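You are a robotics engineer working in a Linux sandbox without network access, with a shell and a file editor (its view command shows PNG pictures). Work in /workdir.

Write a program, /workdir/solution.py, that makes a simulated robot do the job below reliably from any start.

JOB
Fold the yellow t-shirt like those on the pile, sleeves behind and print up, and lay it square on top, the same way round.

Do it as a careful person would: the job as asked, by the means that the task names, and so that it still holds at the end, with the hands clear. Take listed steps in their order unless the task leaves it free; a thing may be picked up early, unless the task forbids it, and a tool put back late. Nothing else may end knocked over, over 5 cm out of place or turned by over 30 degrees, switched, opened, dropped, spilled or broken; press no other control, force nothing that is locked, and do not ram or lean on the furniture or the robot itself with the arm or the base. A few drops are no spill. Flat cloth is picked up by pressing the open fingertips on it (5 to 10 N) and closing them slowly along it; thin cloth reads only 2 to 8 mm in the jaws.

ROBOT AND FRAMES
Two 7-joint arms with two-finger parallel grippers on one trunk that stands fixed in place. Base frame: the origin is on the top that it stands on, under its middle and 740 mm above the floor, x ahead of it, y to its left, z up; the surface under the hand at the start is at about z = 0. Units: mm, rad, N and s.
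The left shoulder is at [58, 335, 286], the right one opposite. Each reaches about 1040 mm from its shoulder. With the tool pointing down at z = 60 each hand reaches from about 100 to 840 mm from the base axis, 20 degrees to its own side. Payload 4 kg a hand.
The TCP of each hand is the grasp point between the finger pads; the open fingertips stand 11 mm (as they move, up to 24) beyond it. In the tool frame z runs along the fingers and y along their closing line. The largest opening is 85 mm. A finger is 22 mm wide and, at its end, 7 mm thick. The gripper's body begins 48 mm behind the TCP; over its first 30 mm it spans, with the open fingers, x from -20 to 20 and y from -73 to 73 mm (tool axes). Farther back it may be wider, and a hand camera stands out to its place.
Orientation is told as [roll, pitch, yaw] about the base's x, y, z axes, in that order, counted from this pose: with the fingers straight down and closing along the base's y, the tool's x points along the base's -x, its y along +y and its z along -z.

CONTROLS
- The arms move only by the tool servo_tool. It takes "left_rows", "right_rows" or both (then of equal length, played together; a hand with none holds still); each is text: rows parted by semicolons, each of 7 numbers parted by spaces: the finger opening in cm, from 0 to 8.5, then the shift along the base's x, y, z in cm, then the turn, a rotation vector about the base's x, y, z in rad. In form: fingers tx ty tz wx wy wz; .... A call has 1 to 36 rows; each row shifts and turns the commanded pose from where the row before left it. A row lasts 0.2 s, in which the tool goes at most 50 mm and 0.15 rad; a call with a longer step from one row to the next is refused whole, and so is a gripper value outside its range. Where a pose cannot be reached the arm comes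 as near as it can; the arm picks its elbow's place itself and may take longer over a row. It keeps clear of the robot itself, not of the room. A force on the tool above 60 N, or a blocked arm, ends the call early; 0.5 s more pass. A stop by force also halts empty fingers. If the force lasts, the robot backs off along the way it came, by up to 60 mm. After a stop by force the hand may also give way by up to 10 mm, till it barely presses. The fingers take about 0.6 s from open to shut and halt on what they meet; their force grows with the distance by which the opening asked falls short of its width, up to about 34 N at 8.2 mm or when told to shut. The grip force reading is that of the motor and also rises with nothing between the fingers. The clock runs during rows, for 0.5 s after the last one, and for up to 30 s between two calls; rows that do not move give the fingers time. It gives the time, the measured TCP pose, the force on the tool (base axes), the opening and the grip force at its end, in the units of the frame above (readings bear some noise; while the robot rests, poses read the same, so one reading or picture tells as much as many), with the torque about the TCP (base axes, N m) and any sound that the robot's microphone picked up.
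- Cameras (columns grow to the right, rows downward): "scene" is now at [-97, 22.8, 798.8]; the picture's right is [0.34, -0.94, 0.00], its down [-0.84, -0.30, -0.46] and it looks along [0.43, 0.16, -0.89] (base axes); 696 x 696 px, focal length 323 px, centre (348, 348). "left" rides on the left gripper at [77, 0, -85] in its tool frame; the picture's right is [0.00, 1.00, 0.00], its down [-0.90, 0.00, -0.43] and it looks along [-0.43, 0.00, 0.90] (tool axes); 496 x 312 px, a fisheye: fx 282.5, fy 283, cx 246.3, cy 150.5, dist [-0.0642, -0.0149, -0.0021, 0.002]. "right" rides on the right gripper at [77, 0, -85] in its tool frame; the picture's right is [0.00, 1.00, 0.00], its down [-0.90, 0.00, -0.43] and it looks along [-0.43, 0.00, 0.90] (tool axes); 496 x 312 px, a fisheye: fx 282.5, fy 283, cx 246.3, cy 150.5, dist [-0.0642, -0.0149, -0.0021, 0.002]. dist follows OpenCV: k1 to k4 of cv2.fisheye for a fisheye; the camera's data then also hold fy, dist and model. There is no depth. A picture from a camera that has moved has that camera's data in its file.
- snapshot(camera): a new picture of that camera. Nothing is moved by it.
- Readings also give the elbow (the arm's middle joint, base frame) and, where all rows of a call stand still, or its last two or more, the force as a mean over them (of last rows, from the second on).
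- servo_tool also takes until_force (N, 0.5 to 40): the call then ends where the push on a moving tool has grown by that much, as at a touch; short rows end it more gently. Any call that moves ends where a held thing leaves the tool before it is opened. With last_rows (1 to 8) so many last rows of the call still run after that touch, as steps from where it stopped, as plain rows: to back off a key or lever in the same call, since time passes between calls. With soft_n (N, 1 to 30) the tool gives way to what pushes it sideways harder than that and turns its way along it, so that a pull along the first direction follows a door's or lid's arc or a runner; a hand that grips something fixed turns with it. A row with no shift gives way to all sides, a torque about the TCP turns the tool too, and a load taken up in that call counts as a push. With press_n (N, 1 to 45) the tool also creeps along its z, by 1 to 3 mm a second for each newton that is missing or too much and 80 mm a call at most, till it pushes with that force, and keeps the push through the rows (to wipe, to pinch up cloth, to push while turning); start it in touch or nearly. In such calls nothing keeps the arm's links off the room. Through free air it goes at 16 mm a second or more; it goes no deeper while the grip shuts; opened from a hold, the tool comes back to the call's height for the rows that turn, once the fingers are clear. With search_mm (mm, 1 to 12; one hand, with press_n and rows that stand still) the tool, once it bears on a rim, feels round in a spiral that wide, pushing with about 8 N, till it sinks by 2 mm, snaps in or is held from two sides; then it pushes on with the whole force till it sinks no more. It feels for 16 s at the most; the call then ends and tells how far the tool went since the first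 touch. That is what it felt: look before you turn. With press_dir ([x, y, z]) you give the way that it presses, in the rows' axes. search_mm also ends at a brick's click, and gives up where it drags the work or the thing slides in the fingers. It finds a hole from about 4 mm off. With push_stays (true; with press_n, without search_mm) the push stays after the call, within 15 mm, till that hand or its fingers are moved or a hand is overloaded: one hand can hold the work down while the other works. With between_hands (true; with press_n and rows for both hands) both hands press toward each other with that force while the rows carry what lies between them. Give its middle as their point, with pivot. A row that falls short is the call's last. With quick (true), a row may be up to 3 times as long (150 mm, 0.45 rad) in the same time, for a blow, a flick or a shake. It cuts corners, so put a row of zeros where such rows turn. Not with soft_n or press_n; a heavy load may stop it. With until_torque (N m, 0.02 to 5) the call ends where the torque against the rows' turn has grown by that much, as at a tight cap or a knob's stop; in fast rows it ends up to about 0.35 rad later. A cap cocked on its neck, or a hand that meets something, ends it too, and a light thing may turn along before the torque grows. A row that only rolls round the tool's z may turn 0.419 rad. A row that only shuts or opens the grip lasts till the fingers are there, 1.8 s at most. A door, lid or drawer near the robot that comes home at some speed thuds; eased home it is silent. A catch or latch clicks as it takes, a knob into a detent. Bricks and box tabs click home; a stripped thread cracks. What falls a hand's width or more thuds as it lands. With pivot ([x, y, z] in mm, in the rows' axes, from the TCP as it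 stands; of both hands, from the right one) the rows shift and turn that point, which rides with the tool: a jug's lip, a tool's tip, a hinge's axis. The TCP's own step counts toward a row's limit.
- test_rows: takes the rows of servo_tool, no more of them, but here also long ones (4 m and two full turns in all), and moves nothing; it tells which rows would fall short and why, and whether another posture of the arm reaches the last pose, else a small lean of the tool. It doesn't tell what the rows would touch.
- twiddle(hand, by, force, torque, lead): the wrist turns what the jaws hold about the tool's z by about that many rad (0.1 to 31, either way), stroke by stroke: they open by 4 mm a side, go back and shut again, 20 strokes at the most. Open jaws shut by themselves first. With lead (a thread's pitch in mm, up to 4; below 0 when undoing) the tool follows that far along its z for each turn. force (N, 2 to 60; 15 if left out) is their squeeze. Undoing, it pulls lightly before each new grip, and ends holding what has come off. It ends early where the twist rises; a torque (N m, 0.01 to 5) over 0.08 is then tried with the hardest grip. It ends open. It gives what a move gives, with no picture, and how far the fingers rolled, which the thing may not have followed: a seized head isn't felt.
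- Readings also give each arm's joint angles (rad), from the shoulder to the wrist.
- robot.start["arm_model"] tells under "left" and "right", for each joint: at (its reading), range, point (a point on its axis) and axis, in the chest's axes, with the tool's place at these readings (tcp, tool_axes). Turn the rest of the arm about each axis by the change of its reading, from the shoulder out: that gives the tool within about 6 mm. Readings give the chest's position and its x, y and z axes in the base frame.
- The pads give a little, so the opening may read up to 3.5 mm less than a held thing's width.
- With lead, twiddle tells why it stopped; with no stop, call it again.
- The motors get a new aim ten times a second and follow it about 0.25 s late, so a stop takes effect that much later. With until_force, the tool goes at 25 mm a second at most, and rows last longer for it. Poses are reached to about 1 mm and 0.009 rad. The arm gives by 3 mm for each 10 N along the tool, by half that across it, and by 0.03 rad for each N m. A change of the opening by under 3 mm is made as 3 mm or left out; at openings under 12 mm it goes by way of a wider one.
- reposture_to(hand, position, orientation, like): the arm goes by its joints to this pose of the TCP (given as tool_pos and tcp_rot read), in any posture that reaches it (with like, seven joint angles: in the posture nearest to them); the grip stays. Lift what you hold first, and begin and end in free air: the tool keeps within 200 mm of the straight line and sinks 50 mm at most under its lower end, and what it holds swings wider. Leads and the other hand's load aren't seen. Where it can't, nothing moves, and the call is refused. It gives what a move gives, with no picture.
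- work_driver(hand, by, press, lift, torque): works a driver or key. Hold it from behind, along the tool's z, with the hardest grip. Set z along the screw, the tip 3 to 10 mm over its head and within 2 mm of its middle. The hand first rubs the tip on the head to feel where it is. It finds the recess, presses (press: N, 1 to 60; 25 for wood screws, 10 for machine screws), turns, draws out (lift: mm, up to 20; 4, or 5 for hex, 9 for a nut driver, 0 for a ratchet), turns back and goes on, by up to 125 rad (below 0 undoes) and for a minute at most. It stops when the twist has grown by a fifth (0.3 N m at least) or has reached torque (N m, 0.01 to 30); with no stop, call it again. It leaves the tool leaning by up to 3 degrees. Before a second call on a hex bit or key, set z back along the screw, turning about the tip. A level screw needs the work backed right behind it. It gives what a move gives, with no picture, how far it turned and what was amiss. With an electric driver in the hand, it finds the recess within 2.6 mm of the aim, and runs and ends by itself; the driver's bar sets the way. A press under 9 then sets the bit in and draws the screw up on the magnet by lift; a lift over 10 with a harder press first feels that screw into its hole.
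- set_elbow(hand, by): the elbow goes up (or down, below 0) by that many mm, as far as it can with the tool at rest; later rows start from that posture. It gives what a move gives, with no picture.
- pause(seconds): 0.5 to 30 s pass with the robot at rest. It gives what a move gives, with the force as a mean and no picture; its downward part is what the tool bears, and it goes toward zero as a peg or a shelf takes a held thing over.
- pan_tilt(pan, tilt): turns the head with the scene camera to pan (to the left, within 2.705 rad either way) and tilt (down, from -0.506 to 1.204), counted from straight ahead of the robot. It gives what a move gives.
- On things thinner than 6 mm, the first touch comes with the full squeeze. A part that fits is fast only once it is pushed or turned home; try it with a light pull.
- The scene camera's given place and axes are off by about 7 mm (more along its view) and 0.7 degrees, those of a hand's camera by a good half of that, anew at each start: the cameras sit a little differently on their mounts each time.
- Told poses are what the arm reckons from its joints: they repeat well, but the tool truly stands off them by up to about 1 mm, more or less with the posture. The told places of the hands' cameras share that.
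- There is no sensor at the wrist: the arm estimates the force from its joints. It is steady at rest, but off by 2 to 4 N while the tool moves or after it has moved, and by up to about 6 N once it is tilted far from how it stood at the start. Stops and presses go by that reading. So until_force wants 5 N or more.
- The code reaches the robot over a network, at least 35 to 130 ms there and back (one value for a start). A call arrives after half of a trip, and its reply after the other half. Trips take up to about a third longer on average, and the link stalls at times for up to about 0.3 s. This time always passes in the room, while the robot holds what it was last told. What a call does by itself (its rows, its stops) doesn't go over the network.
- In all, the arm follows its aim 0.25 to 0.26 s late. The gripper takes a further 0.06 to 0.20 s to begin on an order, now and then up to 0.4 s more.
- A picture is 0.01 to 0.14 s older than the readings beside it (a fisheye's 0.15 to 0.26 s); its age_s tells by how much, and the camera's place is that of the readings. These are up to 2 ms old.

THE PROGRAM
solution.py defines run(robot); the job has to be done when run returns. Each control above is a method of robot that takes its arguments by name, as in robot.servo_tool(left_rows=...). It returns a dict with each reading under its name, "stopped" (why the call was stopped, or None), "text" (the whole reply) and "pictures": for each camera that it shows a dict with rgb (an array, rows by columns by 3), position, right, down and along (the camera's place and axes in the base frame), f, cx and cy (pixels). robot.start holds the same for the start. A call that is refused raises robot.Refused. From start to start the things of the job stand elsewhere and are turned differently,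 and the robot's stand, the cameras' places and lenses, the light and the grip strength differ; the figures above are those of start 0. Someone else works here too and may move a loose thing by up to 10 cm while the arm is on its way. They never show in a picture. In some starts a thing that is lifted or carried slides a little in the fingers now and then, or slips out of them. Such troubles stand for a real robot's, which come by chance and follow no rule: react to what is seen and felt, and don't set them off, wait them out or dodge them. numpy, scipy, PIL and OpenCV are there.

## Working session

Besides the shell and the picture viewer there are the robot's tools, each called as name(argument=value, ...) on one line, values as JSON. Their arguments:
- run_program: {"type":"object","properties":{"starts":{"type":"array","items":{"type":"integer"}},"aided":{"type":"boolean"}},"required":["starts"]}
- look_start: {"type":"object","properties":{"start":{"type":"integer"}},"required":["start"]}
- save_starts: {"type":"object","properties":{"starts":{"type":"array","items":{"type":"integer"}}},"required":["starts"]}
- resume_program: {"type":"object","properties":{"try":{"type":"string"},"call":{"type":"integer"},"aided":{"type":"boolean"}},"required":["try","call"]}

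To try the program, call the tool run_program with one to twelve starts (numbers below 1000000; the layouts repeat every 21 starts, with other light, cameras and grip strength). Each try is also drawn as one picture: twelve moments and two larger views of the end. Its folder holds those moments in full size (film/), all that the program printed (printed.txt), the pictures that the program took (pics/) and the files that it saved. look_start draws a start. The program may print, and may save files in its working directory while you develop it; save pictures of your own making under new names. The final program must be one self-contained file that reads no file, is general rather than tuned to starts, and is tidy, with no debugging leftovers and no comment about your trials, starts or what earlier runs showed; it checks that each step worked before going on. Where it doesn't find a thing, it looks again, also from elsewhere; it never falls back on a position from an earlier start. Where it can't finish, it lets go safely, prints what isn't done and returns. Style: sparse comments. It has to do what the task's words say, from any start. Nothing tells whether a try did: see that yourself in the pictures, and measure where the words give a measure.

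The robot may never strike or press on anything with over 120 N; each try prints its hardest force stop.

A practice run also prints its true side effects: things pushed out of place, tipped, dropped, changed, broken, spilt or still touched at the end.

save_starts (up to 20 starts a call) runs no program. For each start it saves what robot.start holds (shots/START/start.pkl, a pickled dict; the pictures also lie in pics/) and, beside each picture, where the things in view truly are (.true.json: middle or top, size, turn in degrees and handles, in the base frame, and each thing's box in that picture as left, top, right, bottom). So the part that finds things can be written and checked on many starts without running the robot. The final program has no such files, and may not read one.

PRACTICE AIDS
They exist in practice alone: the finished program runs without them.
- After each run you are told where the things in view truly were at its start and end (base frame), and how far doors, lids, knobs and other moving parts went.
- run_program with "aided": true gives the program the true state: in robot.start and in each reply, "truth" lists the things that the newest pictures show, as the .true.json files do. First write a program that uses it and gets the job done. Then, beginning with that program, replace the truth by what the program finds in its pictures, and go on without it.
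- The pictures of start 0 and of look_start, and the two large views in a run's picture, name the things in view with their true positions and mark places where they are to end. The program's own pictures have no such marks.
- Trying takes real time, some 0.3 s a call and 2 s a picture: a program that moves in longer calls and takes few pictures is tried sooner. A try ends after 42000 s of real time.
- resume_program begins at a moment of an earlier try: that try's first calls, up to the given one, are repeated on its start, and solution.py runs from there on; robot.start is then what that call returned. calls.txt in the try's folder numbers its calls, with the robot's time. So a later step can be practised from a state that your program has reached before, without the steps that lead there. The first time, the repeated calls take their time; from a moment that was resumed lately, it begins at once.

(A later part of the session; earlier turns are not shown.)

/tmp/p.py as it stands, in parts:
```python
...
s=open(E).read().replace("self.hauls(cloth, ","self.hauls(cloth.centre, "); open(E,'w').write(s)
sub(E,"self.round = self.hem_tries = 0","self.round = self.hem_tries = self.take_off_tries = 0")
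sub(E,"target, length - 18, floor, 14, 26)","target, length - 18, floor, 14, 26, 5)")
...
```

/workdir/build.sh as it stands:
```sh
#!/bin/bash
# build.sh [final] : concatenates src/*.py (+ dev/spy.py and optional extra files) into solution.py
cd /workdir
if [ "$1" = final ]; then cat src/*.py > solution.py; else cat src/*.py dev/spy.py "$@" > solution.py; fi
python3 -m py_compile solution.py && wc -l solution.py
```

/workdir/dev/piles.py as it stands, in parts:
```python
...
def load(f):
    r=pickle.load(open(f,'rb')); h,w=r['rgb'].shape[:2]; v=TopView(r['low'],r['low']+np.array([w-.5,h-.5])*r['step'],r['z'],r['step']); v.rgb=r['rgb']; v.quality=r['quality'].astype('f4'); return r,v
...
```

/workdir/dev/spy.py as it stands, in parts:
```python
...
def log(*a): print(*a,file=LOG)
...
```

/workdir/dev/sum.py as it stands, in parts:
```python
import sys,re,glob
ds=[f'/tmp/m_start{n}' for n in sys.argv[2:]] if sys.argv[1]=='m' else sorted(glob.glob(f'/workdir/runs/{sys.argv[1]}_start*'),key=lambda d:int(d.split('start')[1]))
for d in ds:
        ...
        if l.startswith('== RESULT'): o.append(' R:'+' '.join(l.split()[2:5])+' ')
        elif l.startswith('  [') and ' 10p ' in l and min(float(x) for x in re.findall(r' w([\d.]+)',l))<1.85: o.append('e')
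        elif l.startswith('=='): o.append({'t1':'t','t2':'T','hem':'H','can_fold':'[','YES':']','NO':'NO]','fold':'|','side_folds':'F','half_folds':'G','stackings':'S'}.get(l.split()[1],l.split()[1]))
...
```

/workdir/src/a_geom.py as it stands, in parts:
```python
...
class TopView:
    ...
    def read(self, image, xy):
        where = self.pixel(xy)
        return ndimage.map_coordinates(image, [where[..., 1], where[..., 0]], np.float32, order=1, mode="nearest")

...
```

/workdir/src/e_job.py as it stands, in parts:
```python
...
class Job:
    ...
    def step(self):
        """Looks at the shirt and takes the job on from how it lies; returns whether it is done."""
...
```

```bash
cd /workdir && ./build.sh dev/x4.py
```

```text
1673 solution.py
```

run_program(starts=[168,169,170,171,172,173,175,177,180,184,187,188], aided=true)

```text
start 168: the program ran to its end; ended at 801 s after 308 calls; force stops 0; side effects: none; picture: runs/020_start168/film.png
truly, at the start (base frame, mm): yellow souvenir t-shirt middle [248.0, 100.0, 26.0], its own corners (two of the hem, then the upper outer ends) [[232.0, 111.0, 1.0], [252.0, 47.0, 1.0], [264.0, 7.0, 5.0], [201.0, 187.0, 1.0]], the middle of its top edge [221.0, -11.0, 1.0], 24% lying open; folded yellow t-shirt middle [257.0, 441.0, 31.0], turned 99.0 degrees; folded yellow t-shirt middle [254.0, 444.0, 10.0], turned 96.0 degrees
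truly, at the end (base frame, mm): yellow souvenir t-shirt middle [262.0, -114.0, 12.0], its own corners (two of the hem, then the upper outer ends) [[447.0, -288.0, 2.0], [433.0, 3.0, 4.0], [68.0, 15.0, 5.0], [282.0, -140.0, 1.0]], the middle of its top edge [107.0, -142.0, 2.0], 52% lying open; folded yellow t-shirt middle [257.0, 441.0, 31.0], turned 99.0 degrees; folded yellow t-shirt middle [254.0, 444.0, 10.0], turned 96.0 degrees
The shirt is not folded and on the pile: dev time limit

start 169: the program ran to its end; ended at 471 s after 182 calls; force stops 0; side effects: none; picture: runs/020_start169/film.png
truly, at the start (base frame, mm): yellow souvenir t-shirt middle [273.0, 201.0, 26.0], its own corners (two of the hem, then the upper outer ends) [[288.0, 189.0, 1.0], [271.0, 254.0, 1.0], [259.0, 295.0, 5.0], [317.0, 112.0, 1.0]], the middle of its top edge [303.0, 312.0, 1.0], 23% lying open; folded yellow t-shirt middle [255.0, -113.0, 31.0], turned -118.0 degrees; folded yellow t-shirt middle [248.0, -115.0, 10.0], turned -121.0 degrees; cord bracelet bundle middle [570.0, -110.0, 17.0], turned -84.0 degrees; cord bracelet bundle middle [570.0, -270.0, 17.0], turned -98.0 degrees
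truly, at the end (base frame, mm): yellow souvenir t-shirt middle [248.0, -111.0, 58.0], its own corners (two of the hem, then the upper outer ends) [[352.0, -113.0, 44.0], [296.0, -191.0, 45.0], [270.0, -150.0, 48.0], [278.0, -113.0, 65.0]], the middle of its top edge [356.0, -168.0, 43.0], 27% lying open; cord bracelet bundle middle [570.0, -270.0, 17.0], turned -98.0 degrees; cord bracelet bundle middle [570.0, -110.0, 17.0], turned -84.0 degrees; folded yellow t-shirt middle [255.0, -113.0, 31.0], turned -118.0 degrees; folded yellow t-shirt middle [248.0, -115.0, 10.0], turned -121.0 degrees

start 170: the program ran to its end; ended at 420 s after 157 calls; force stops 0; side effects: none; picture: runs/020_start170/film.png
truly, at the start (base frame, mm): yellow souvenir t-shirt middle [298.0, 232.0, 26.0], its own corners (two of the hem, then the upper outer ends) [[315.0, 224.0, 1.0], [288.0, 285.0, 1.0], [270.0, 323.0, 5.0], [356.0, 152.0, 1.0]], the middle of its top edge [311.0, 346.0, 1.0], 24% lying open; folded yellow t-shirt middle [245.0, -82.0, 31.0], turned -70.0 degrees; folded yellow t-shirt middle [247.0, -88.0, 10.0], turned -73.0 degrees; cord bracelet bundle middle [570.0, -110.0, 17.0], turned -84.0 degrees
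truly, at the end (base frame, mm): yellow souvenir t-shirt middle [243.0, -73.0, 56.0], its own corners (two of the hem, then the upper outer ends) [[341.0, 0.0, 49.0], [378.0, -115.0, 50.0], [242.0, -12.0, 52.0], [262.0, -50.0, 54.0]], the middle of its top edge [340.0, -45.0, 57.0], 26% lying open; cord bracelet bundle middle [570.0, -270.0, 17.0], turned -98.0 degrees; cord bracelet bundle middle [570.0, -110.0, 17.0], turned -84.0 degrees; folded yellow t-shirt middle [245.0, -82.0, 31.0], turned -70.0 degrees; folded yellow t-shirt middle [247.0, -88.0, 10.0], turned -73.0 degrees

start 171: the program ran to its end; ended at 405 s after 159 calls; force stops 0; side effects: none; picture: runs/020_start171/film.png
truly, at the start (base frame, mm): yellow souvenir t-shirt middle [179.0, -191.0, 26.0], its own corners (two of the hem, then the upper outer ends) [[195.0, -181.0, 1.0], [129.0, -171.0, 1.0], [87.0, -165.0, 5.0], [278.0, -186.0, 1.0]], the middle of its top edge [89.0, -118.0, 1.0], 24% lying open; folded yellow t-shirt middle [412.0, -424.0, 31.0], turned -18.0 degrees; folded yellow t-shirt middle [421.0, -430.0, 10.0], turned -21.0 degrees; cord bracelet bundle middle [693.0, -170.0, 17.0], turned -39.0 degrees
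truly, at the end (base frame, mm): yellow souvenir t-shirt middle [412.0, -435.0, 58.0], its own corners (two of the hem, then the upper outer ends) [[392.0, -360.0, 57.0], [492.0, -372.0, 62.0], [407.0, -408.0, 49.0], [428.0, -391.0, 76.0]], the middle of its top edge [431.0, -336.0, 43.0], 25% lying open; folded yellow t-shirt middle [412.0, -424.0, 31.0], turned -18.0 degrees; folded yellow t-shirt middle [421.0, -430.0, 10.0], turned -21.0 degrees

start 172: the program ran to its end; ended at 692 s after 266 calls; force stops 0; side effects: none; picture: runs/020_start172/film.png
truly, at the start (base frame, mm): yellow souvenir t-shirt middle [229.0, 63.0, 26.0], its own corners (two of the hem, then the upper outer ends) [[248.0, 59.0, 1.0], [206.0, 111.0, 1.0], [180.0, 144.0, 5.0], [305.0, -1.0, 1.0]], the middle of its top edge [213.0, 177.0, 1.0], 24% lying open; folded yellow t-shirt middle [258.0, -252.0, 31.0], turned -88.0 degrees; cord bracelet bundle middle [570.0, -310.0, 17.0], turned -84.0 degrees; folded yellow t-shirt middle [257.0, -260.0, 10.0], turned -91.0 degrees; cord bracelet bundle middle [570.0, -470.0, 17.0], turned -98.0 degrees
truly, at the end (base frame, mm): yellow souvenir t-shirt middle [290.0, 131.0, 4.0], its own corners (two of the hem, then the upper outer ends) [[325.0, 395.0, 2.0], [540.0, 188.0, 5.0], [359.0, -107.0, 3.0], [84.0, 172.0, 1.0]], the middle of its top edge [154.0, -12.0, 2.0], 94% lying open; cord bracelet bundle middle [570.0, -470.0, 17.0], turned -98.0 degrees; cord bracelet bundle middle [570.0, -310.0, 17.0], turned -84.0 degrees; folded yellow t-shirt middle [258.0, -252.0, 31.0], turned -88.0 degrees; folded yellow t-shirt middle [257.0, -260.0, 10.0], turned -91.0 degrees
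The shirt is not folded and on the pile: dev time limit

start 173: the program ran to its end; ended at 711 s after 239 calls; force stops 0; side effects: none; picture: runs/020_start173/film.png
truly, at the start (base frame, mm): yellow souvenir t-shirt middle [182.0, -29.0, 26.0], its own corners (two of the hem, then the upper outer ends) [[166.0, -20.0, 1.0], [190.0, -82.0, 1.0], [206.0, -121.0, 5.0], [129.0, 54.0, 1.0]], the middle of its top edge [164.0, -143.0, 1.0], 24% lying open; folded yellow t-shirt middle [302.0, 247.0, 31.0], turned 99.0 degrees; folded yellow t-shirt middle [300.0, 249.0, 10.0], turned 97.0 degrees
truly, at the end (base frame, mm): yellow souvenir t-shirt middle [236.0, -175.0, 9.0], its own corners (two of the hem, then the upper outer ends) [[162.0, -127.0, 2.0], [9.0, -235.0, 3.0], [204.0, 52.0, 2.0], [400.0, -303.0, 23.0]], the middle of its top edge [397.0, -120.0, 2.0], 67% lying open; folded yellow t-shirt middle [302.0, 247.0, 31.0], turned 99.0 degrees; folded yellow t-shirt middle [300.0, 249.0, 10.0], turned 97.0 degrees
The shirt is not folded and on the pile: dev time limit

start 175: the program ran to its end; ended at 683 s after 246 calls; force stops 0; side effects: none; picture: runs/020_start175/film.png
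truly, at the start (base frame, mm): yellow souvenir t-shirt middle [268.0, 259.0, 26.0], its own corners (two of the hem, then the upper outer ends) [[284.0, 249.0, 1.0], [262.0, 312.0, 1.0], [248.0, 352.0, 5.0], [318.0, 173.0, 1.0]], the middle of its top edge [291.0, 371.0, 1.0], 24% lying open; folded yellow t-shirt middle [249.0, -75.0, 31.0], turned -108.0 degrees; folded yellow t-shirt middle [245.0, -81.0, 10.0], turned -110.0 degrees; cord bracelet bundle middle [570.0, -110.0, 17.0], turned -84.0 degrees
truly, at the end (base frame, mm): yellow souvenir t-shirt middle [333.0, 273.0, 4.0], its own corners (two of the hem, then the upper outer ends) [[589.0, 362.0, 2.0], [495.0, 68.0, 7.0], [170.0, 113.0, 1.0], [281.0, 486.0, 2.0]], the middle of its top edge [147.0, 333.0, 2.0], 96% lying open; cord bracelet bundle middle [570.0, -270.0, 17.0], turned -98.0 degrees; cord bracelet bundle middle [570.0, -110.0, 17.0], turned -84.0 degrees; folded yellow t-shirt middle [249.0, -75.0, 31.0], turned -108.0 degrees; folded yellow t-shirt middle [245.0, -81.0, 10.0], turned -110.0 degrees
The shirt is not folded and on the pile: dev time limit

start 177: the program ran to its end; ended at 835 s after 288 calls; force stops 0; side effects: none; picture: runs/020_start177/film.png
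truly, at the start (base frame, mm): yellow souvenir t-shirt middle [283.0, 100.0, 26.0], its own corners (two of the hem, then the upper outer ends) [[302.0, 97.0, 1.0], [257.0, 146.0, 1.0], [228.0, 177.0, 5.0], [363.0, 41.0, 1.0]], the middle of its top edge [260.0, 212.0, 1.0], 24% lying open; folded yellow t-shirt middle [255.0, -142.0, 31.0], turned -107.0 degrees; folded yellow t-shirt middle [250.0, -150.0, 10.0], turned -109.0 degrees; cord bracelet bundle middle [570.0, -210.0, 17.0], turned -84.0 degrees
truly, at the end (base frame, mm): yellow souvenir t-shirt middle [245.0, -126.0, 57.0], its own corners (two of the hem, then the upper outer ends) [[325.0, -127.0, 45.0], [327.0, -181.0, 45.0], [268.0, -110.0, 49.0], [282.0, -116.0, 64.0]], the middle of its top edge [341.0, -180.0, 45.0], 25% lying open; cord bracelet bundle middle [570.0, -370.0, 17.0], turned -98.0 degrees; cord bracelet bundle middle [570.0, -210.0, 17.0], turned -84.0 degrees; folded yellow t-shirt middle [254.0, -142.0, 31.0], turned -107.0 degrees; folded yellow t-shirt middle [250.0, -150.0, 10.0], turned -109.0 degrees

start 180: the program ran to its end; ended at 472 s after 164 calls; force stops 0; side effects: none; picture: runs/020_start180/film.png
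truly, at the start (base frame, mm): yellow souvenir t-shirt middle [139.0, 125.0, 26.0], its own corners (two of the hem, then the upper outer ends) [[121.0, 131.0, 1.0], [157.0, 75.0, 1.0], [180.0, 39.0, 5.0], [71.0, 196.0, 1.0]], the middle of its top edge [143.0, 10.0, 1.0], 24% lying open; folded yellow t-shirt middle [305.0, 405.0, 31.0], turned 89.0 degrees; folded yellow t-shirt middle [306.0, 415.0, 10.0], turned 86.0 degrees
truly, at the end (base frame, mm): yellow souvenir t-shirt middle [310.0, 408.0, 58.0], its own corners (two of the hem, then the upper outer ends) [[233.0, 372.0, 44.0], [216.0, 475.0, 48.0], [262.0, 453.0, 56.0], [280.0, 350.0, 64.0]], the middle of its top edge [206.0, 415.0, 43.0], 27% lying open; folded yellow t-shirt middle [305.0, 405.0, 31.0], turned 89.0 degrees; folded yellow t-shirt middle [306.0, 415.0, 10.0], turned 86.0 degrees

start 184: the program ran to its end; ended at 837 s after 317 calls; force stops 0; side effects: none; picture: runs/020_start184/film.png
truly, at the start (base frame, mm): yellow souvenir t-shirt middle [228.0, 211.0, 26.0], its own corners (two of the hem, then the upper outer ends) [[242.0, 198.0, 1.0], [233.0, 264.0, 1.0], [227.0, 306.0, 5.0], [260.0, 118.0, 1.0]], the middle of its top edge [273.0, 317.0, 1.0], 24% lying open; cord bracelet bundle middle [520.0, -160.0, 17.0], turned -84.0 degrees; folded yellow t-shirt middle [177.0, -148.0, 31.0], turned -88.0 degrees; folded yellow t-shirt middle [176.0, -156.0, 10.0], turned -91.0 degrees
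truly, at the end (base frame, mm): yellow souvenir t-shirt middle [400.0, 286.0, 15.0], its own corners (two of the hem, then the upper outer ends) [[340.0, 152.0, 2.0], [227.0, 120.0, 2.0], [426.0, 175.0, 1.0], [476.0, 365.0, 25.0]], the middle of its top edge [519.0, 374.0, 6.0], 36% lying open; cord bracelet bundle middle [520.0, -320.0, 17.0], turned -98.0 degrees; cord bracelet bundle middle [520.0, -160.0, 17.0], turned -84.0 degrees; folded yellow t-shirt middle [177.0, -148.0, 31.0], turned -88.0 degrees; folded yellow t-shirt middle [176.0, -156.0, 10.0], turned -91.0 degrees
The shirt is not folded and on the pile: dev time limit

start 187: the program ran to its end; ended at 771 s after 302 calls; force stops 0; side effects: none; picture: runs/020_start187/film.png
truly, at the start (base frame, mm): yellow souvenir t-shirt middle [283.0, -197.0, 26.0], its own corners (two of the hem, then the upper outer ends) [[300.0, -204.0, 1.0], [268.0, -146.0, 1.0], [247.0, -109.0, 5.0], [347.0, -272.0, 1.0]], the middle of its top edge [285.0, -82.0, 1.0], 24% lying open; cord bracelet bundle middle [570.0, -510.0, 17.0], turned -84.0 degrees; folded yellow t-shirt middle [242.0, -519.0, 31.0], turned -117.0 degrees; cord bracelet bundle middle [570.0, -670.0, 17.0], turned -98.0 degrees; folded yellow t-shirt middle [235.0, -521.0, 10.0], turned -119.0 degrees
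truly, at the end (base frame, mm): yellow souvenir t-shirt middle [321.0, 16.0, 8.0], its own corners (two of the hem, then the upper outer ends) [[575.0, 83.0, 6.0], [263.0, 130.0, 9.0], [179.0, -205.0, 20.0], [345.0, 232.0, 11.0]], the middle of its top edge [184.0, 27.0, 2.0], 55% lying open; folded yellow t-shirt middle [242.0, -519.0, 31.0], turned -117.0 degrees; folded yellow t-shirt middle [235.0, -521.0, 10.0], turned -119.0 degrees; cord bracelet bundle middle [570.0, -510.0, 17.0], turned -84.0 degrees; cord bracelet bundle middle [570.0, -670.0, 17.0], turned -98.0 degrees
The shirt is not folded and on the pile: dev time limit

start 188: the program ran to its end; ended at 678 s after 238 calls; force stops 0; side effects: none; picture: runs/020_start188/film.png
truly, at the start (base frame, mm): yellow souvenir t-shirt middle [218.0, 147.0, 26.0], its own corners (two of the hem, then the upper outer ends) [[235.0, 138.0, 1.0], [208.0, 200.0, 1.0], [191.0, 238.0, 5.0], [275.0, 66.0, 1.0]], the middle of its top edge [232.0, 261.0, 1.0], 24% lying open; folded yellow t-shirt middle [248.0, -177.0, 31.0], turned -90.0 degrees; folded yellow t-shirt middle [247.0, -187.0, 10.0], turned -93.0 degrees; cord bracelet bundle middle [570.0, -210.0, 17.0], turned -84.0 degrees
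truly, at the end (base frame, mm): yellow souvenir t-shirt middle [352.0, 173.0, 11.0], its own corners (two of the hem, then the upper outer ends) [[394.0, 395.0, 6.0], [526.0, 324.0, 7.0], [328.0, 25.0, 32.0], [291.0, 129.0, 2.0]], the middle of its top edge [241.0, 75.0, 2.0], 70% lying open; cord bracelet bundle middle [570.0, -370.0, 17.0], turned -98.0 degrees; cord bracelet bundle middle [570.0, -210.0, 17.0], turned -84.0 degrees; folded yellow t-shirt middle [248.0, -177.0, 31.0], turned -90.0 degrees; folded yellow t-shirt middle [247.0, -187.0, 10.0], turned -93.0 degrees
The shirt is not folded and on the pile: dev time limit
```

```bash
cd /workdir; python3 dev/sum.py 020 520; grep -c ELBOW runs/020*/log.txt | tr '\n' ' '; grep RESULT runs/020*/log.txt | sed 's/runs.020_start//; s/.log.txt:== RESULT//'; python3 dev/show.py -1 5 runs/020*/*_end.pkl
```

```text
168 #02t0 #03T4 #04H2 #05[FFGS0 0 x NO]H11 e#06[FFGS0 1 19 x NO]H2 #07[FFGS0 1 30 x NO]H12 e#08[FFGS4 0 1 x NO]H2 #09[FFGS1 0 x NO]H2 #10[FFGS1 2 1 4 ]|F1 #11F2 #12G1 #13Sx #14t0 #15t0 #16T4 eee#17T5  t 794.5 real 4626
169 #02t0 #03T0 #04T2 e#05H4 #06H8 #07H7 e#08[FFGS3 0 5 25 ]|F3 #09F0 #10G4 e#11S3  R:12_end fault 0.50  t 467.3 real 3165
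170 #02t0 #03T0 ee#04T0 #05H11 #06H4 #07[FFGS0 1 33 9 ]|F0 #08F1 #09G18 #10S2  R:11_end fault 0.52  t 419.8 real 2900
171 #02t1 #03T2 #04T5 #05T2 #06H10 #07[FFGS2 2 4 13 ]|F2 #08F2 #09G6 #10S3  R:11_end fault 0.30  t 405.2 real 2676
172 #02t0 #03T2 e#04T5 #05H1 #06H13 #07[FFGS1 3 4 10 ]|F1 #08F3 #09G3 #10Sx #11t0 ee#12T1 e#13T2 e#14T5 #15H1 #16[FFGS0 0 18 x NO]H8 #17[FFGS0 1 11 x NO]H9  t 692.1 real 4706
173 #02t0 #03T3 #04T5 #05H3 #06H9 #07[FFGS2 6 15 5 ]|F2 #08F8 #09G9 #10S6  R:11_end fault 1.27 Ot1 #12T2 #13H5 #14H34 #15H34 #16T6  t 703.5 real 4511
175 #02t0 #03T0 e#04T1 #05H11 e#06H9 e#07[FFGS4 1 24 11 ]|F4 #08F2 e#09G18 ee#10S13  R:11_end fault 2.39 Ot2 #12T0 #13T1 e#14T1 #15H1 #16[FFGS4 0 x NO]H5 e t 681.4 real 4671
177 #02t0 #03T1 #04T4 #05H7 #06H2 #07[FFGS6 0 15 10 ]|F6 #08F0 #09G15 #10S4  R:11_end fault 2.20 Ot3 #12T4 #13T1 #14T1 #15H15 #16[FFGS0 1 4 5 ]|F0 #17F1 #18G4 #19S6  R:20_end fault 0.44  t 835.4 real 5170
180 #02t3 #03T1 #04T4 #05H2 e#06[FFGS0 0 x NO]H7 #07H5 #08[FFGS0 1 24 2 ]|F0 #09F0 #10G14 #11S3  R:12_end fault 0.61  t 471.6 real 3079
184 #02t0 #03T2 #04T3 #05H3 #06H9 #07[FFGS1 2 4 17 ]|F1 #08F2 #09G8 #10S14  R:11_end fault 1.33 Ot0 #12T1 #13T1 e#14T4 #15H673 #16H8 #17[FFGS1 2 5 21 ]|F1 #18F2 #19G4 e#20S16  R:21_end fault 1.42 Ot0  t 836.8 real 5244
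187 #02t0 #03T1 #04H1 #05H3 ee#06[FFGS1 7 4 8 ]|F1 #07F1 #08G8 #09<the lower half did not fold straig>#10t1 #11T0 #12T2 e#13T1 #14T2 #15T3 e#16T1 e#17T3 #18T4 e t 763.6 real 4726
188 #02t1 e#03T2 e#04T3 e#05H1 #06H9 #07[FFGS1 2 4 5 ]|F1 #08F2 #09G10 #10S5  R:11_end fault 2.12 Ot2 #12T2 #13T1 #14T1 #15T4 #16H10 #17H1  t 677.7 real 4601
runs/020_start168/log.txt:0 runs/020_start169/log.txt:0 runs/020_start170/log.txt:0 runs/020_start171/log.txt:2 runs/020_start172/log.txt:2 runs/020_start173/log.txt:2 runs/020_start175/log.txt:0 runs/020_start177/log.txt:0 runs/020_start180/log.txt:0 runs/020_start184/log.txt:1 runs/020_start187/log.txt:1 runs/020_start188/log.txt:1 169 12_end fault 0.50 [ 5.6 13.6] -4.0 box [[88, 105], [75, -108], [-85, -100], [-79, 105]] own [[46, 86], [-50, 73], [-26, 31], [11, 20]] neck [-1, 115] top 80.0
170 11_end fault 0.52 [10.6  1.9] -4.5 box [[-84, 106], [94, 112], [84, -97], [-65, -99]] own [[44, 118], [-76, 114], [67, 21], [24, 27]] neck [2, 102] top 76.0
171 11_end fault 0.30 [-1.2  4.8] -0.5 box [[-90, 93], [77, 97], [77, -109], [-79, -107]] own [[39, 55], [-60, 74], [10, 14], [-5, 36]] neck [9, 90] top 85.0
173 11_end fault 1.27 [ 7.  11.3] -5.5 box [[-124, 74], [82, 109], [90, -105], [-67, -103]] own [[28, 69], [-107, 62], [4, 79], [-58, 24]] neck [3, 108] top 80.0
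175 11_end fault 2.39 [8.4 7.8] 11.0 box [[111, 110], [72, -94], [-74, -105], [-89, 85]] own [[116, 104], [-89, 85], [-15, 49], [-9, 91]] neck [5, 99] top 96.0
177 11_end fault 2.20 [-17.3   3. ] -6.0 box [[105, 80], [83, -105], [-79, -100], [-118, 82]] own [[63, 94], [-91, 95], [5, 57], [-15, 26]] neck [-32, 99] top 79.0
177 20_end fault 0.44 [1.3 2.6] -0.5 box [[79, 98], [88, -108], [-61, -112], [-77, 91]] own [[35, 64], [-16, 81], [35, 4], [33, 19]] neck [-11, 94] top 81.0
180 12_end fault 0.61 [-8.8  8.8] -1.5 box [[80, 102], [79, -107], [-83, -105], [-97, 99]] own [[34, 71], [-68, 90], [-47, 44], [55, 24]] neck [-8, 99] top 79.0
184 11_end fault 1.33 [-27.6 -17.9] -5.5 box [[-101, 96], [83, 73], [66, -115], [-105, -112]] own [[29, 78], [-60, 103], [28, 13], [-58, 2]] neck [-39, 83] top 75.0
184 21_end fault 1.42 [-15.6  -0.6] -6.0 box [[-75, 109], [76, 93], [67, -120], [-95, -112]] own [[47, 61], [-68, 59], [40, 34], [-11, 57]] neck [-21, 96] top 82.0
188 11_end fault 2.12 [-8.3  4.5] -5.5 box [[-101, 90], [109, 86], [74, -108], [-73, -112]] own [[113, 76], [-46, 75], [23, 50], [79, 46]] neck [-1, 100] top 78.0
```

View /workdir/v/a.png

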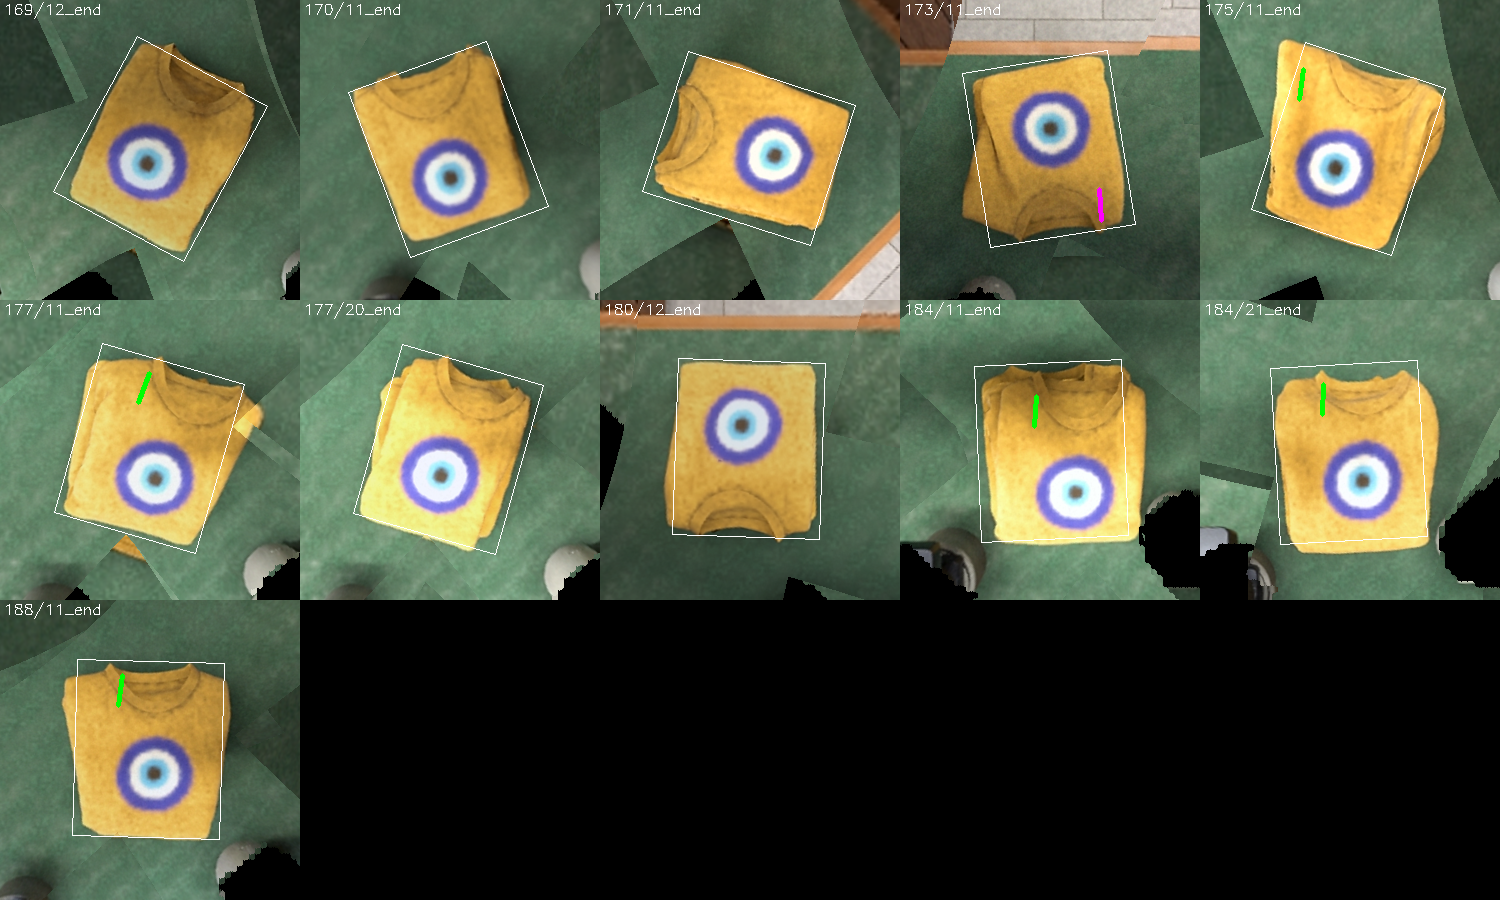

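```bash
cd /workdir; for s in 168 172 175 180; do echo "=== $s"; grep -B9 "PLAN none" runs/020_start$s/log.txt | grep -E "test:|PLAN none|== (half|stack)|REFUSED" | sed 's/another posture of the arm reaches the last pose/AP/g; s/would fall short//g; s/the arm would meet//g' | cut -c1-170 | awk '/PLAN none/{print "   none"; n=0; next} /==/{print; next} {if(n++<2)print}'; done; grep -h HANG runs/020*/log.txt | grep -v shut | sed 's/  */ /g; s/\[ /[/g' | cut -c6-75
```

```text
=== 168
== half_folds call 69
== stackings call 69
   none
== stackings call 89
  [93] test: left hand : row 23 (row 23:  the other arm; short by 69.0 mm and 0.0 rad; AP) / right hand : rows (row 21:  the other arm; short by 39.0 mm and 0.14 rad; ano
  [94] test: left hand : row 21 (row 21:  the other arm; short by 35.0 mm and 0.07 rad; AP) / right hand : row 21 (row 21:  the other arm; short by 71.0 mm and 0.209 rad;
   none
== half_folds call 119
== stackings call 119
  [123] test: left hand : row 24 (row 24:  the other arm; short by 64.0 mm and 0.105 rad; AP) / right hand : rows (row 22:  the other arm; short by 32.0 mm and 0.087 rad;
  [124] test: left hand : row 24 (row 24:  the other arm; short by 49.0 mm and 0.0 rad; AP) / right hand : rows (row 23:  the other arm; short by 47.0 mm and 0.0 rad; ano
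   none
== stackings call 144
  [145] test: right hand : row 7 (row 7:  the robot's body; short by 27.0 mm and 0.035 rad; AP)
  [146] test: right hand : rows (row 7:  the robot's body; short by 27.0 mm and 0.052 rad; AP)
   none
== half_folds call 168
== stackings call 168
   none
== stackings call 235
  [236] test: right hand : rows (row 19:  the other arm; short by 22.0 mm and 0.07 rad; AP)
  [237] test: left hand : row 20 (row 20:  the other arm; short by 38.0 mm and 0.0 rad; AP) / right hand : rows (row 19:  the other arm; short by 14.0 mm and 0.052 rad; a
   none
=== 172
== stackings call 134
  [135] test: right hand : rows (row 32:  the robot's body; short by 16.0 mm and 0.0 rad; no clear posture reaches the last pose from here)
   none
  [225] test: right hand : rows (row 24:  the robot's body; short by 6.0 mm and 0.0 rad; no clear posture reaches the last pose from here)
  [226] test: right hand : rows (row 25:  the robot's body; short by 13.0 mm and 0.122 rad; no clear posture reaches the last pose from here; it does with the tool turned
   none
  [253] test: right hand : rows (row 28:  the robot's body; short by 15.0 mm and 0.122 rad; no clear posture reaches the last pose from here; it does with the tool turned
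  [254] test: right hand : rows (row 28:  the robot's body; short by 17.0 mm and 0.122 rad; no clear posture reaches the last pose from here)
   none
=== 175
== stackings call 227
  [230] test: right hand : rows (row 18:  the robot's body; short by 5.0 mm and 0.0 rad; no clear posture reaches the last pose from here; it does with the tool turned by
  [231] test: right hand : rows (row 18:  the robot's body; short by 5.0 mm and 0.0 rad; no clear posture reaches the last pose from here; it does with the tool turned by
   none
=== 180
== half_folds call 70
== stackings call 70
   none
hang bar 129 z 286 [44 -11 -197] [-37 -17 -192] [-23 -16 -130] [16 -4 
over bar 128 z 290 [45 -10 -198] [-36 -14 -192] [-23 -15 -130] [16 -5 
end bar 129 z 56 [50 176 -11] [-46 164 -11] [-23 121 -8] [13 110 9] [4
hang bar 129 z 273 [31 -5 -212] [-71 -5 -216] [63 -5 -103] [18 -4 -110
over bar 131 z 275 [31 -8 -215] [-76 -15 -216] [62 -2 -106] [19 -5 -11
end bar 130 z 54 [38 200 -5] [-83 194 -3] [61 103 -2] [18 109 0] [-4 1
hang bar 121 z 283 [32 -19 -201] [-41 -6 -199] [11 -17 -109] [0 15 -13
over bar 122 z 289 [34 -19 -202] [-43 -11 -202] [11 -17 -111] [6 17 -1
end bar 123 z 56 [38 148 3] [-60 167 7] [8 107 -7] [-5 128 20] [9 184 
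hang bar 127 z 284 [-41 16 -165] [52 13 -200] [-48 -2 -154] [50 -2 -12
over bar 122 z 289 [-31 12 -176] [79 8 -200] [-13 5 -175] [59 -12 -120
end bar 125 z 55 [-23 -159 -12] [112 -150 -12] [1 -166 -12] [62 -112 3
hang bar 133 z 279 [101 -12 -222] [-63 -31 -209] [0 -21 -149] [-20 -6 
over bar 129 z 284 [108 -11 -226] [-76 -27 -209] [-9 -17 -154] [-5 1 -
end bar 130 z 56 [113 188 -44] [-92 168 -5] [-18 133 -8] [-13 175 -10]
hang bar 139 z 270 [44 0 -178] [-69 -20 -217] [5 -10 -140] [-22 6 -101
over bar 137 z 275 [42 2 -182] [-84 -20 -215] [-1 -15 -148] [-29 3 -11
end bar 135 z 55 [50 178 -1] [-104 176 -5] [-8 140 6] [-27 108 0] [-44
hang bar 115 z 278 [37 -16 -193] [-6 -13 -190] [27 -16 -90] [28 8 -100
over bar 113 z 284 [30 -27 -194] [-19 -15 -197] [21 -23 -96] [24 1 -10
end bar 113 z 57 [20 151 -11] [-32 167 -11] [21 91 -8] [19 106 6] [-27
hang bar 135 z 283 [-29 9 -198] [47 11 -201] [42 -7 -118] [-53 9 -116]
over bar 133 z 288 [-33 8 -201] [58 13 -205] [50 -6 -123] [-52 8 -122]
end bar 133 z 54 [-35 -162 -9] [66 -181 -5] [47 -134 2] [-55 -113 10] 
hang bar 139 z 280 [29 -25 -203] [-38 -21 -215] [48 -17 -118] [-37 -4 
over bar 138 z 285 [38 -9 -206] [-37 -12 -219] [46 -13 -124] [-36 7 -1
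end bar 138 z 58 [40 171 1] [-50 194 -5] [39 104 -1] [-47 97 0] [-27 1
hang bar 130 z 286 [17 -25 -188] [-47 -19 -202] [58 -5 -136] [-18 6 -1
over bar 127 z 291 [48 -22 -196] [-53 -18 -205] [53 -10 -145] [-8 8 -1
end bar 128 z 58 [49 157 -5] [-65 154 -1] [43 131 -1] [-9 152 12] [-21
hang bar 132 z 288 [102 -20 -198] [-19 7 -186] [27 -9 -146] [75 1 -144
over bar 133 z 293 [106 -18 -198] [-33 -5 -195] [22 -11 -158] [73 5 -1
end bar 133 z 58 [111 162 -28] [-48 165 -12] [21 137 -10] [77 132 6] [
```

```bash
cd /workdir && for s in 169 170 171 173 175 177 180 184 188; do grep -h -E "HANG (shut|hang)|RESULT" runs/020_start$s/log.txt | sed 's/  */ /g; s/\[ /[/g; s/HANG //; s/== RESULT //' | awk -v s=$s '/fault/{print "   ->",$1,$3; next}{print s,$0}' | cut -c1-90; done; python3 dev/show.py -1 6 $(for s in 169/11 170/10 171/10 173/10 175/10 177/10 177/19 180/11 184/10 184/20 188/10 187/09; do echo runs/020_start${s}_shirt.pkl; done)
```

```text
169 shut bar 127 z 8 [-1 -167 8] [-3 -169 -4] [-22 -96 20] [11 -73 7] [-5 -183 -6]
169 hang bar 129 z 286 [44 -11 -197] [-37 -17 -192] [-23 -16 -130] [16 -4 -108] [1 19 -216
   -> 12_end 0.50
170 shut bar 130 z 7 [17 -188 -5] [-49 -211 -5] [66 -74 11] [26 -85 12] [8 -163 -6]
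170 hang bar 129 z 273 [31 -5 -212] [-71 -5 -216] [63 -5 -103] [18 -4 -110] [2 21 -187]
   -> 11_end 0.52
171 shut bar 123 z 8 [4 -180 -4] [-12 -182 -5] [10 -81 22] [-3 -101 0] [11 -174 -6]
171 hang bar 121 z 283 [32 -19 -201] [-41 -6 -199] [11 -17 -109] [0 15 -133] [7 28 -203]
   -> 11_end 0.30
173 shut bar 122 z 9 [-29 147 14] [-4 165 4] [-76 90 12] [26 84 3] [3 179 -7]
173 hang bar 127 z 284 [-41 16 -165] [52 13 -200] [-48 -2 -154] [50 -2 -121] [-4 -35 -202]
   -> 11_end 1.27
175 shut bar 127 z 7 [13 -193 -5] [-24 -201 -5] [27 -102 12] [-10 -76 3] [13 -171 -5]
175 hang bar 133 z 279 [101 -12 -222] [-63 -31 -209] [0 -21 -149] [-20 -6 -171] [23 9 -195
   -> 11_end 2.39
177 shut bar 136 z 9 [25 -138 -4] [-37 -197 2] [9 -108 -1] [-9 -65 7] [-28 -166 -7]
177 hang bar 139 z 270 [44 0 -178] [-69 -20 -217] [5 -10 -140] [-22 6 -101] [-33 17 -194]
   -> 11_end 2.20
177 shut bar 112 z 8 [-2 -175 -4] [2 -182 0] [13 -74 23] [26 -76 4] [-11 -169 -6]
177 hang bar 115 z 278 [37 -16 -193] [-6 -13 -190] [27 -16 -90] [28 8 -100] [-8 15 -195]
   -> 20_end 0.44
180 shut bar 132 z 7 [-5 177 -3] [9 184 -6] [35 93 3] [-53 79 9] [7 176 -6]
180 hang bar 135 z 283 [-29 9 -198] [47 11 -201] [42 -7 -118] [-53 9 -116] [8 -23 -203]
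   -> 12_end 0.61
184 shut bar 137 z 7 [8 -185 -1] [-17 -197 -5] [53 -85 9] [-33 -75 7] [-17 -165 -5]
184 hang bar 139 z 280 [29 -25 -203] [-38 -21 -215] [48 -17 -118] [-37 -4 -105] [-17 7 -19
   -> 11_end 1.33
184 shut bar 128 z 8 [-5 -164 -4] [-6 -177 -4] [59 -98 5] [-19 -126 4] [-18 -188 -6]
184 hang bar 130 z 286 [17 -25 -188] [-47 -19 -202] [58 -5 -136] [-18 6 -157] [-12 23 -217
   -> 21_end 1.42
188 shut bar 133 z 8 [30 -187 2] [-15 -168 -5] [25 -117 11] [54 -107 8] [1 -176 -6]
188 hang bar 132 z 288 [102 -20 -198] [-19 7 -186] [27 -9 -146] [75 1 -144] [7 24 -205]
   -> 11_end 2.12
```

View /workdir/v/a.png

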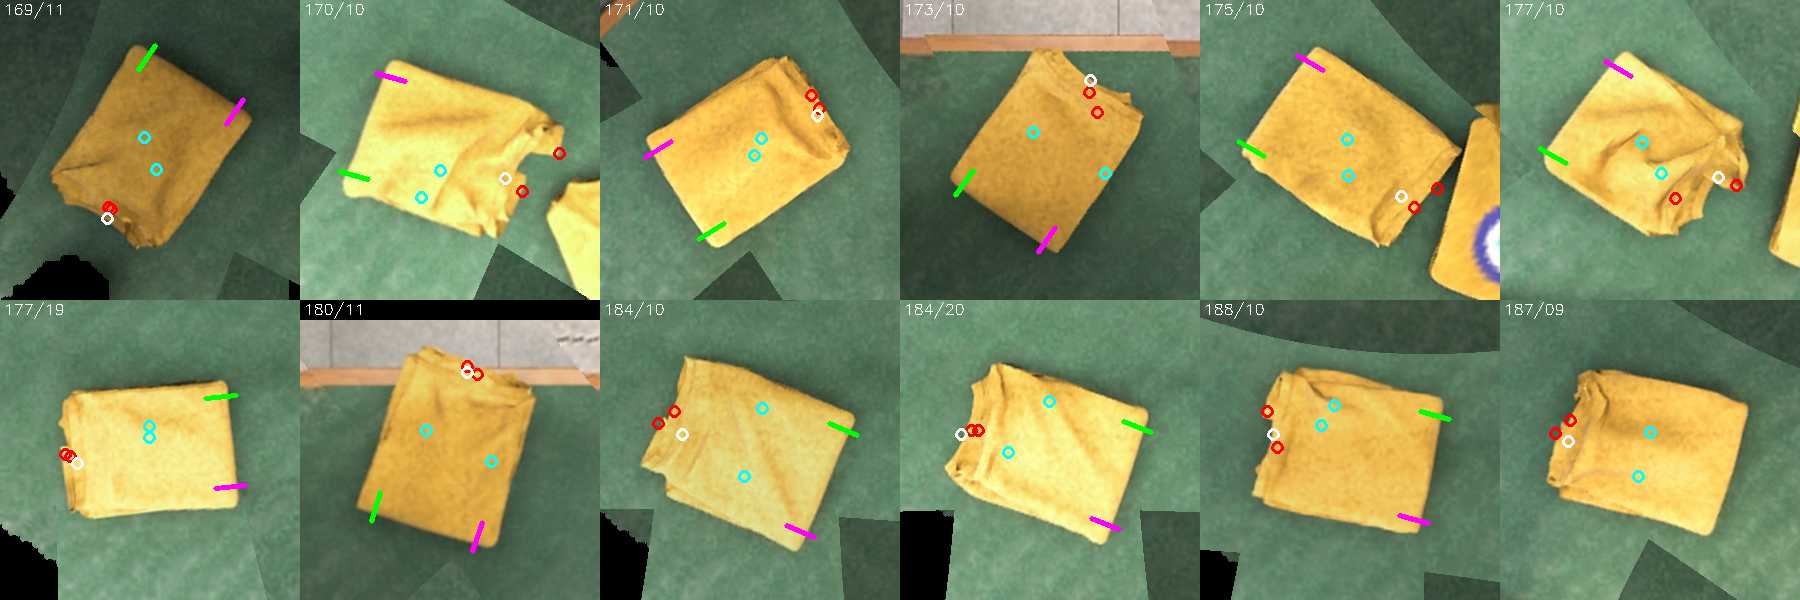

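```bash
cd /workdir && cat > dev/step.py <<'E'
# step.py RUN KIND : pinch and end lines of each real step of that kind (half_folds, stackings, side_folds)
import sys,re,glob
for d in sorted(glob.glob(f'/workdir/runs/{sys.argv[1]}_start*'),key=lambda d:int(d.split('start')[1])):
    L=open(d+'/log.txt').read().split('\n'); dry=0
    for i,l in enumerate(L):
        if l.startswith('== can_fold'): dry=1
        if l.startswith(('== YES','== NO')): dry=0
        if l.startswith('== '+sys.argv[2]) and not dry:
            j=next((k for k in range(i+1,len(L)) if L[k].startswith(('SHIRT','==','!!'))),len(L)); P=[k for k in range(i,j) if ' 10p ' in L[k]]
            if not P: continue
            k=P[-1]; nxt=[x for x in L[k+1:j] if x.startswith('  [') and ' t=' in x]; end=[x for x in nxt if max(float(w) for w in re.findall(r' w([\d.]+)',x))<20][-1:]
            f=lambda x:re.sub(r' +',' ',re.sub(r'^.*?\) \w+ | q7 \S+| el\d+| F\d+','',x)).replace('[ ','[')
            print(d.split('start')[1],len(P),f(L[k]),'\n     ',f(end[0]) if end else '')
E
python3 dev/step.py 020 half_folds; python3 -c "
import pickle;s=pickle.load(open('shots/0/start.pkl','rb'));print(s['arm_model']['left']['range'],s['arm_model']['right']['range'])"; python3 dev/show.py .5 6 $(for s in 169/10 170/09 171/09 173/09 175/09 177/09 177/18 180/10 184/09 184/19 188/09 187/08; do echo runs/020_start${s}_shirt.pkl; done)
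```

```text
168 1 l:[139 -151 4] y0.8 l[-0. -0.] w3.1 r:[241 -211 6] y-1.1 l[-0.3 0.2] w2.3  
      l:[342 184 13] y-0.1 l[0. -0.2] w3.1 r:[446 120 15] y-1.4 l[-0.2 -0. ] w2.3 
169 2 r:[470 20 5] y0.3 l[0.2 0.2] w2.2  
      l:[208 329 15] y1.0 l[-0.3 -0.5] w1.9 r:[144 231 13] y-0.4 l[0.1 0.2] w2.2 
170 1 l:[391 483 9] y-0.7 l[0.5 -0.1] w4.1 r:[503 465 11] y-0.2 l[0.5 0.6] w6.4  
      l:[289 107 19] y0.5 l[0.2 0.1] w2.0 r:[408 72 12] y0.0 l[-0.2 0.2] w5.5 
171 1 l:[131 144 6] y-1.0 l[0.2 0.3] w2.4 r:[233 212 4] y-0.7 l[-0.1 -0. ] w4.4  
      l:[330 -186 17] y-1.2 l[0. 0.2] w2.4 r:[433 -128 10] y0.0 l[-0.1 0.1] w4.4 
172 1 l:[234 5 5] y0.8 l[0.1 -0. ] w7.2 r:[345 -23 4] y-1.1 l[-0.2 0.1] w2.9  
      l:[339 382 14] y-0.5 l[0.1 -0.2] w3.2 r:[448 349 17] y-1.3 l[-0. 0.4] w2.9 
173 1 l:[32 -122 2] y-0.5 l[0.1 0.1] w3.1 r:[94 -19 9] y-0.8 l[-0.4 -0.3] w2.5  
      l:[346 -332 13] y-1.0 l[-0. -0.1] w3.1 r:[412 -236 15] y0.4 l[-0.3 0. ] w2.5 
175 3 r:[524 390 10] y0.5 l[0.1 0.7] w2.4  
      l:[239 106 18] y0.4 l[0.2 0.1] w3.5 r:[346 45 16] y0.6 l[-0.4 0.1] w2.0 
177 1 l:[407 426 11] y-0.8 l[0.8 -0.4] w1.9 r:[512 376 9] y2.4 l[0.7 0.2] w2.7  
      l:[220 85 19] y0.5 l[0.3 0.1] w1.9 r:[323 27 21] y2.5 l[-0.7 -0.2] w2.3 
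177 1 l:[491 72 5] y0.6 l[-0.1 -0. ] w6.5 r:[383 52 6] y-0.8 l[0.3 0. ] w7.2  
      l:[450 450 13] y-0.2 l[-0. -0.2] w6.5 r:[340 436 14] y-1.1 l[0.2 0.4] w4.2 
180 1 l:[143 22 3] y2.6 l[-0.1 -0.2] w3.3 r:[105 -109 4] y-0.1 l[-0. -0.1] w3.6  
      l:[511 -100 14] y2.0 l[-0.2 -0.1] w3.3 r:[475 -216 13] y1.0 l[-0.1 0.1] w3.6 
184 1 l:[167 46 4] y0.8 l[-0. -0.] w4.5 r:[294 -2 6] y-1.0 l[-0.5 0. ] w3.3  
      l:[328 416 16] y-0.7 l[0.1 -0.2] w2.7 r:[451 357 14] y-1.1 l[0.1 0.4] w2.7 
184 2 l:[171 65 5] y0.8 l[0.1 -0. ] w3.6  
      l:[311 423 16] y-0.7 l[-0. -0.2] w3.3 r:[423 380 16] y-1.5 l[-0. 0.4] w2.4 
187 1 l:[289 -196 8] y0.9 l[-0.5 0.1] w2.9 r:[171 -174 7] y2.0 l[-0.4 0.1] w7.7  
      l:[380 187 12] y0.2 l[-0.1 -0.1] w2.4 r:[266 214 14] y1.7 l[0. -0.1] w3.3 
188 1 l:[357 -30 4] y-0.1 l[0.1 -0.1] w3.0 r:[240 8 5] y1.8 l[0.1 -0. ] w2.3  
      l:[460 356 13] y-1.1 l[-0. -0.2] w3.0 r:[340 385 15] y1.7 l[0. 0.3] w2.3 
[[-3.05433, 3.05433], [-2.19911, 2.19911], [-3.05433, 3.05433], [0.03491, 2.53073], [-3.05433, 3.05433], [-2.04204, 2.04204], [-3.05433, 3.05433]] [[-3.05433, 3.05433], [-2.19911, 2.19911], [-3.05433, 3.05433], [0.03491, 2.53073], [-3.05433, 3.05433], [-2.04204, 2.04204], [-3.05433, 3.05433]]
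```

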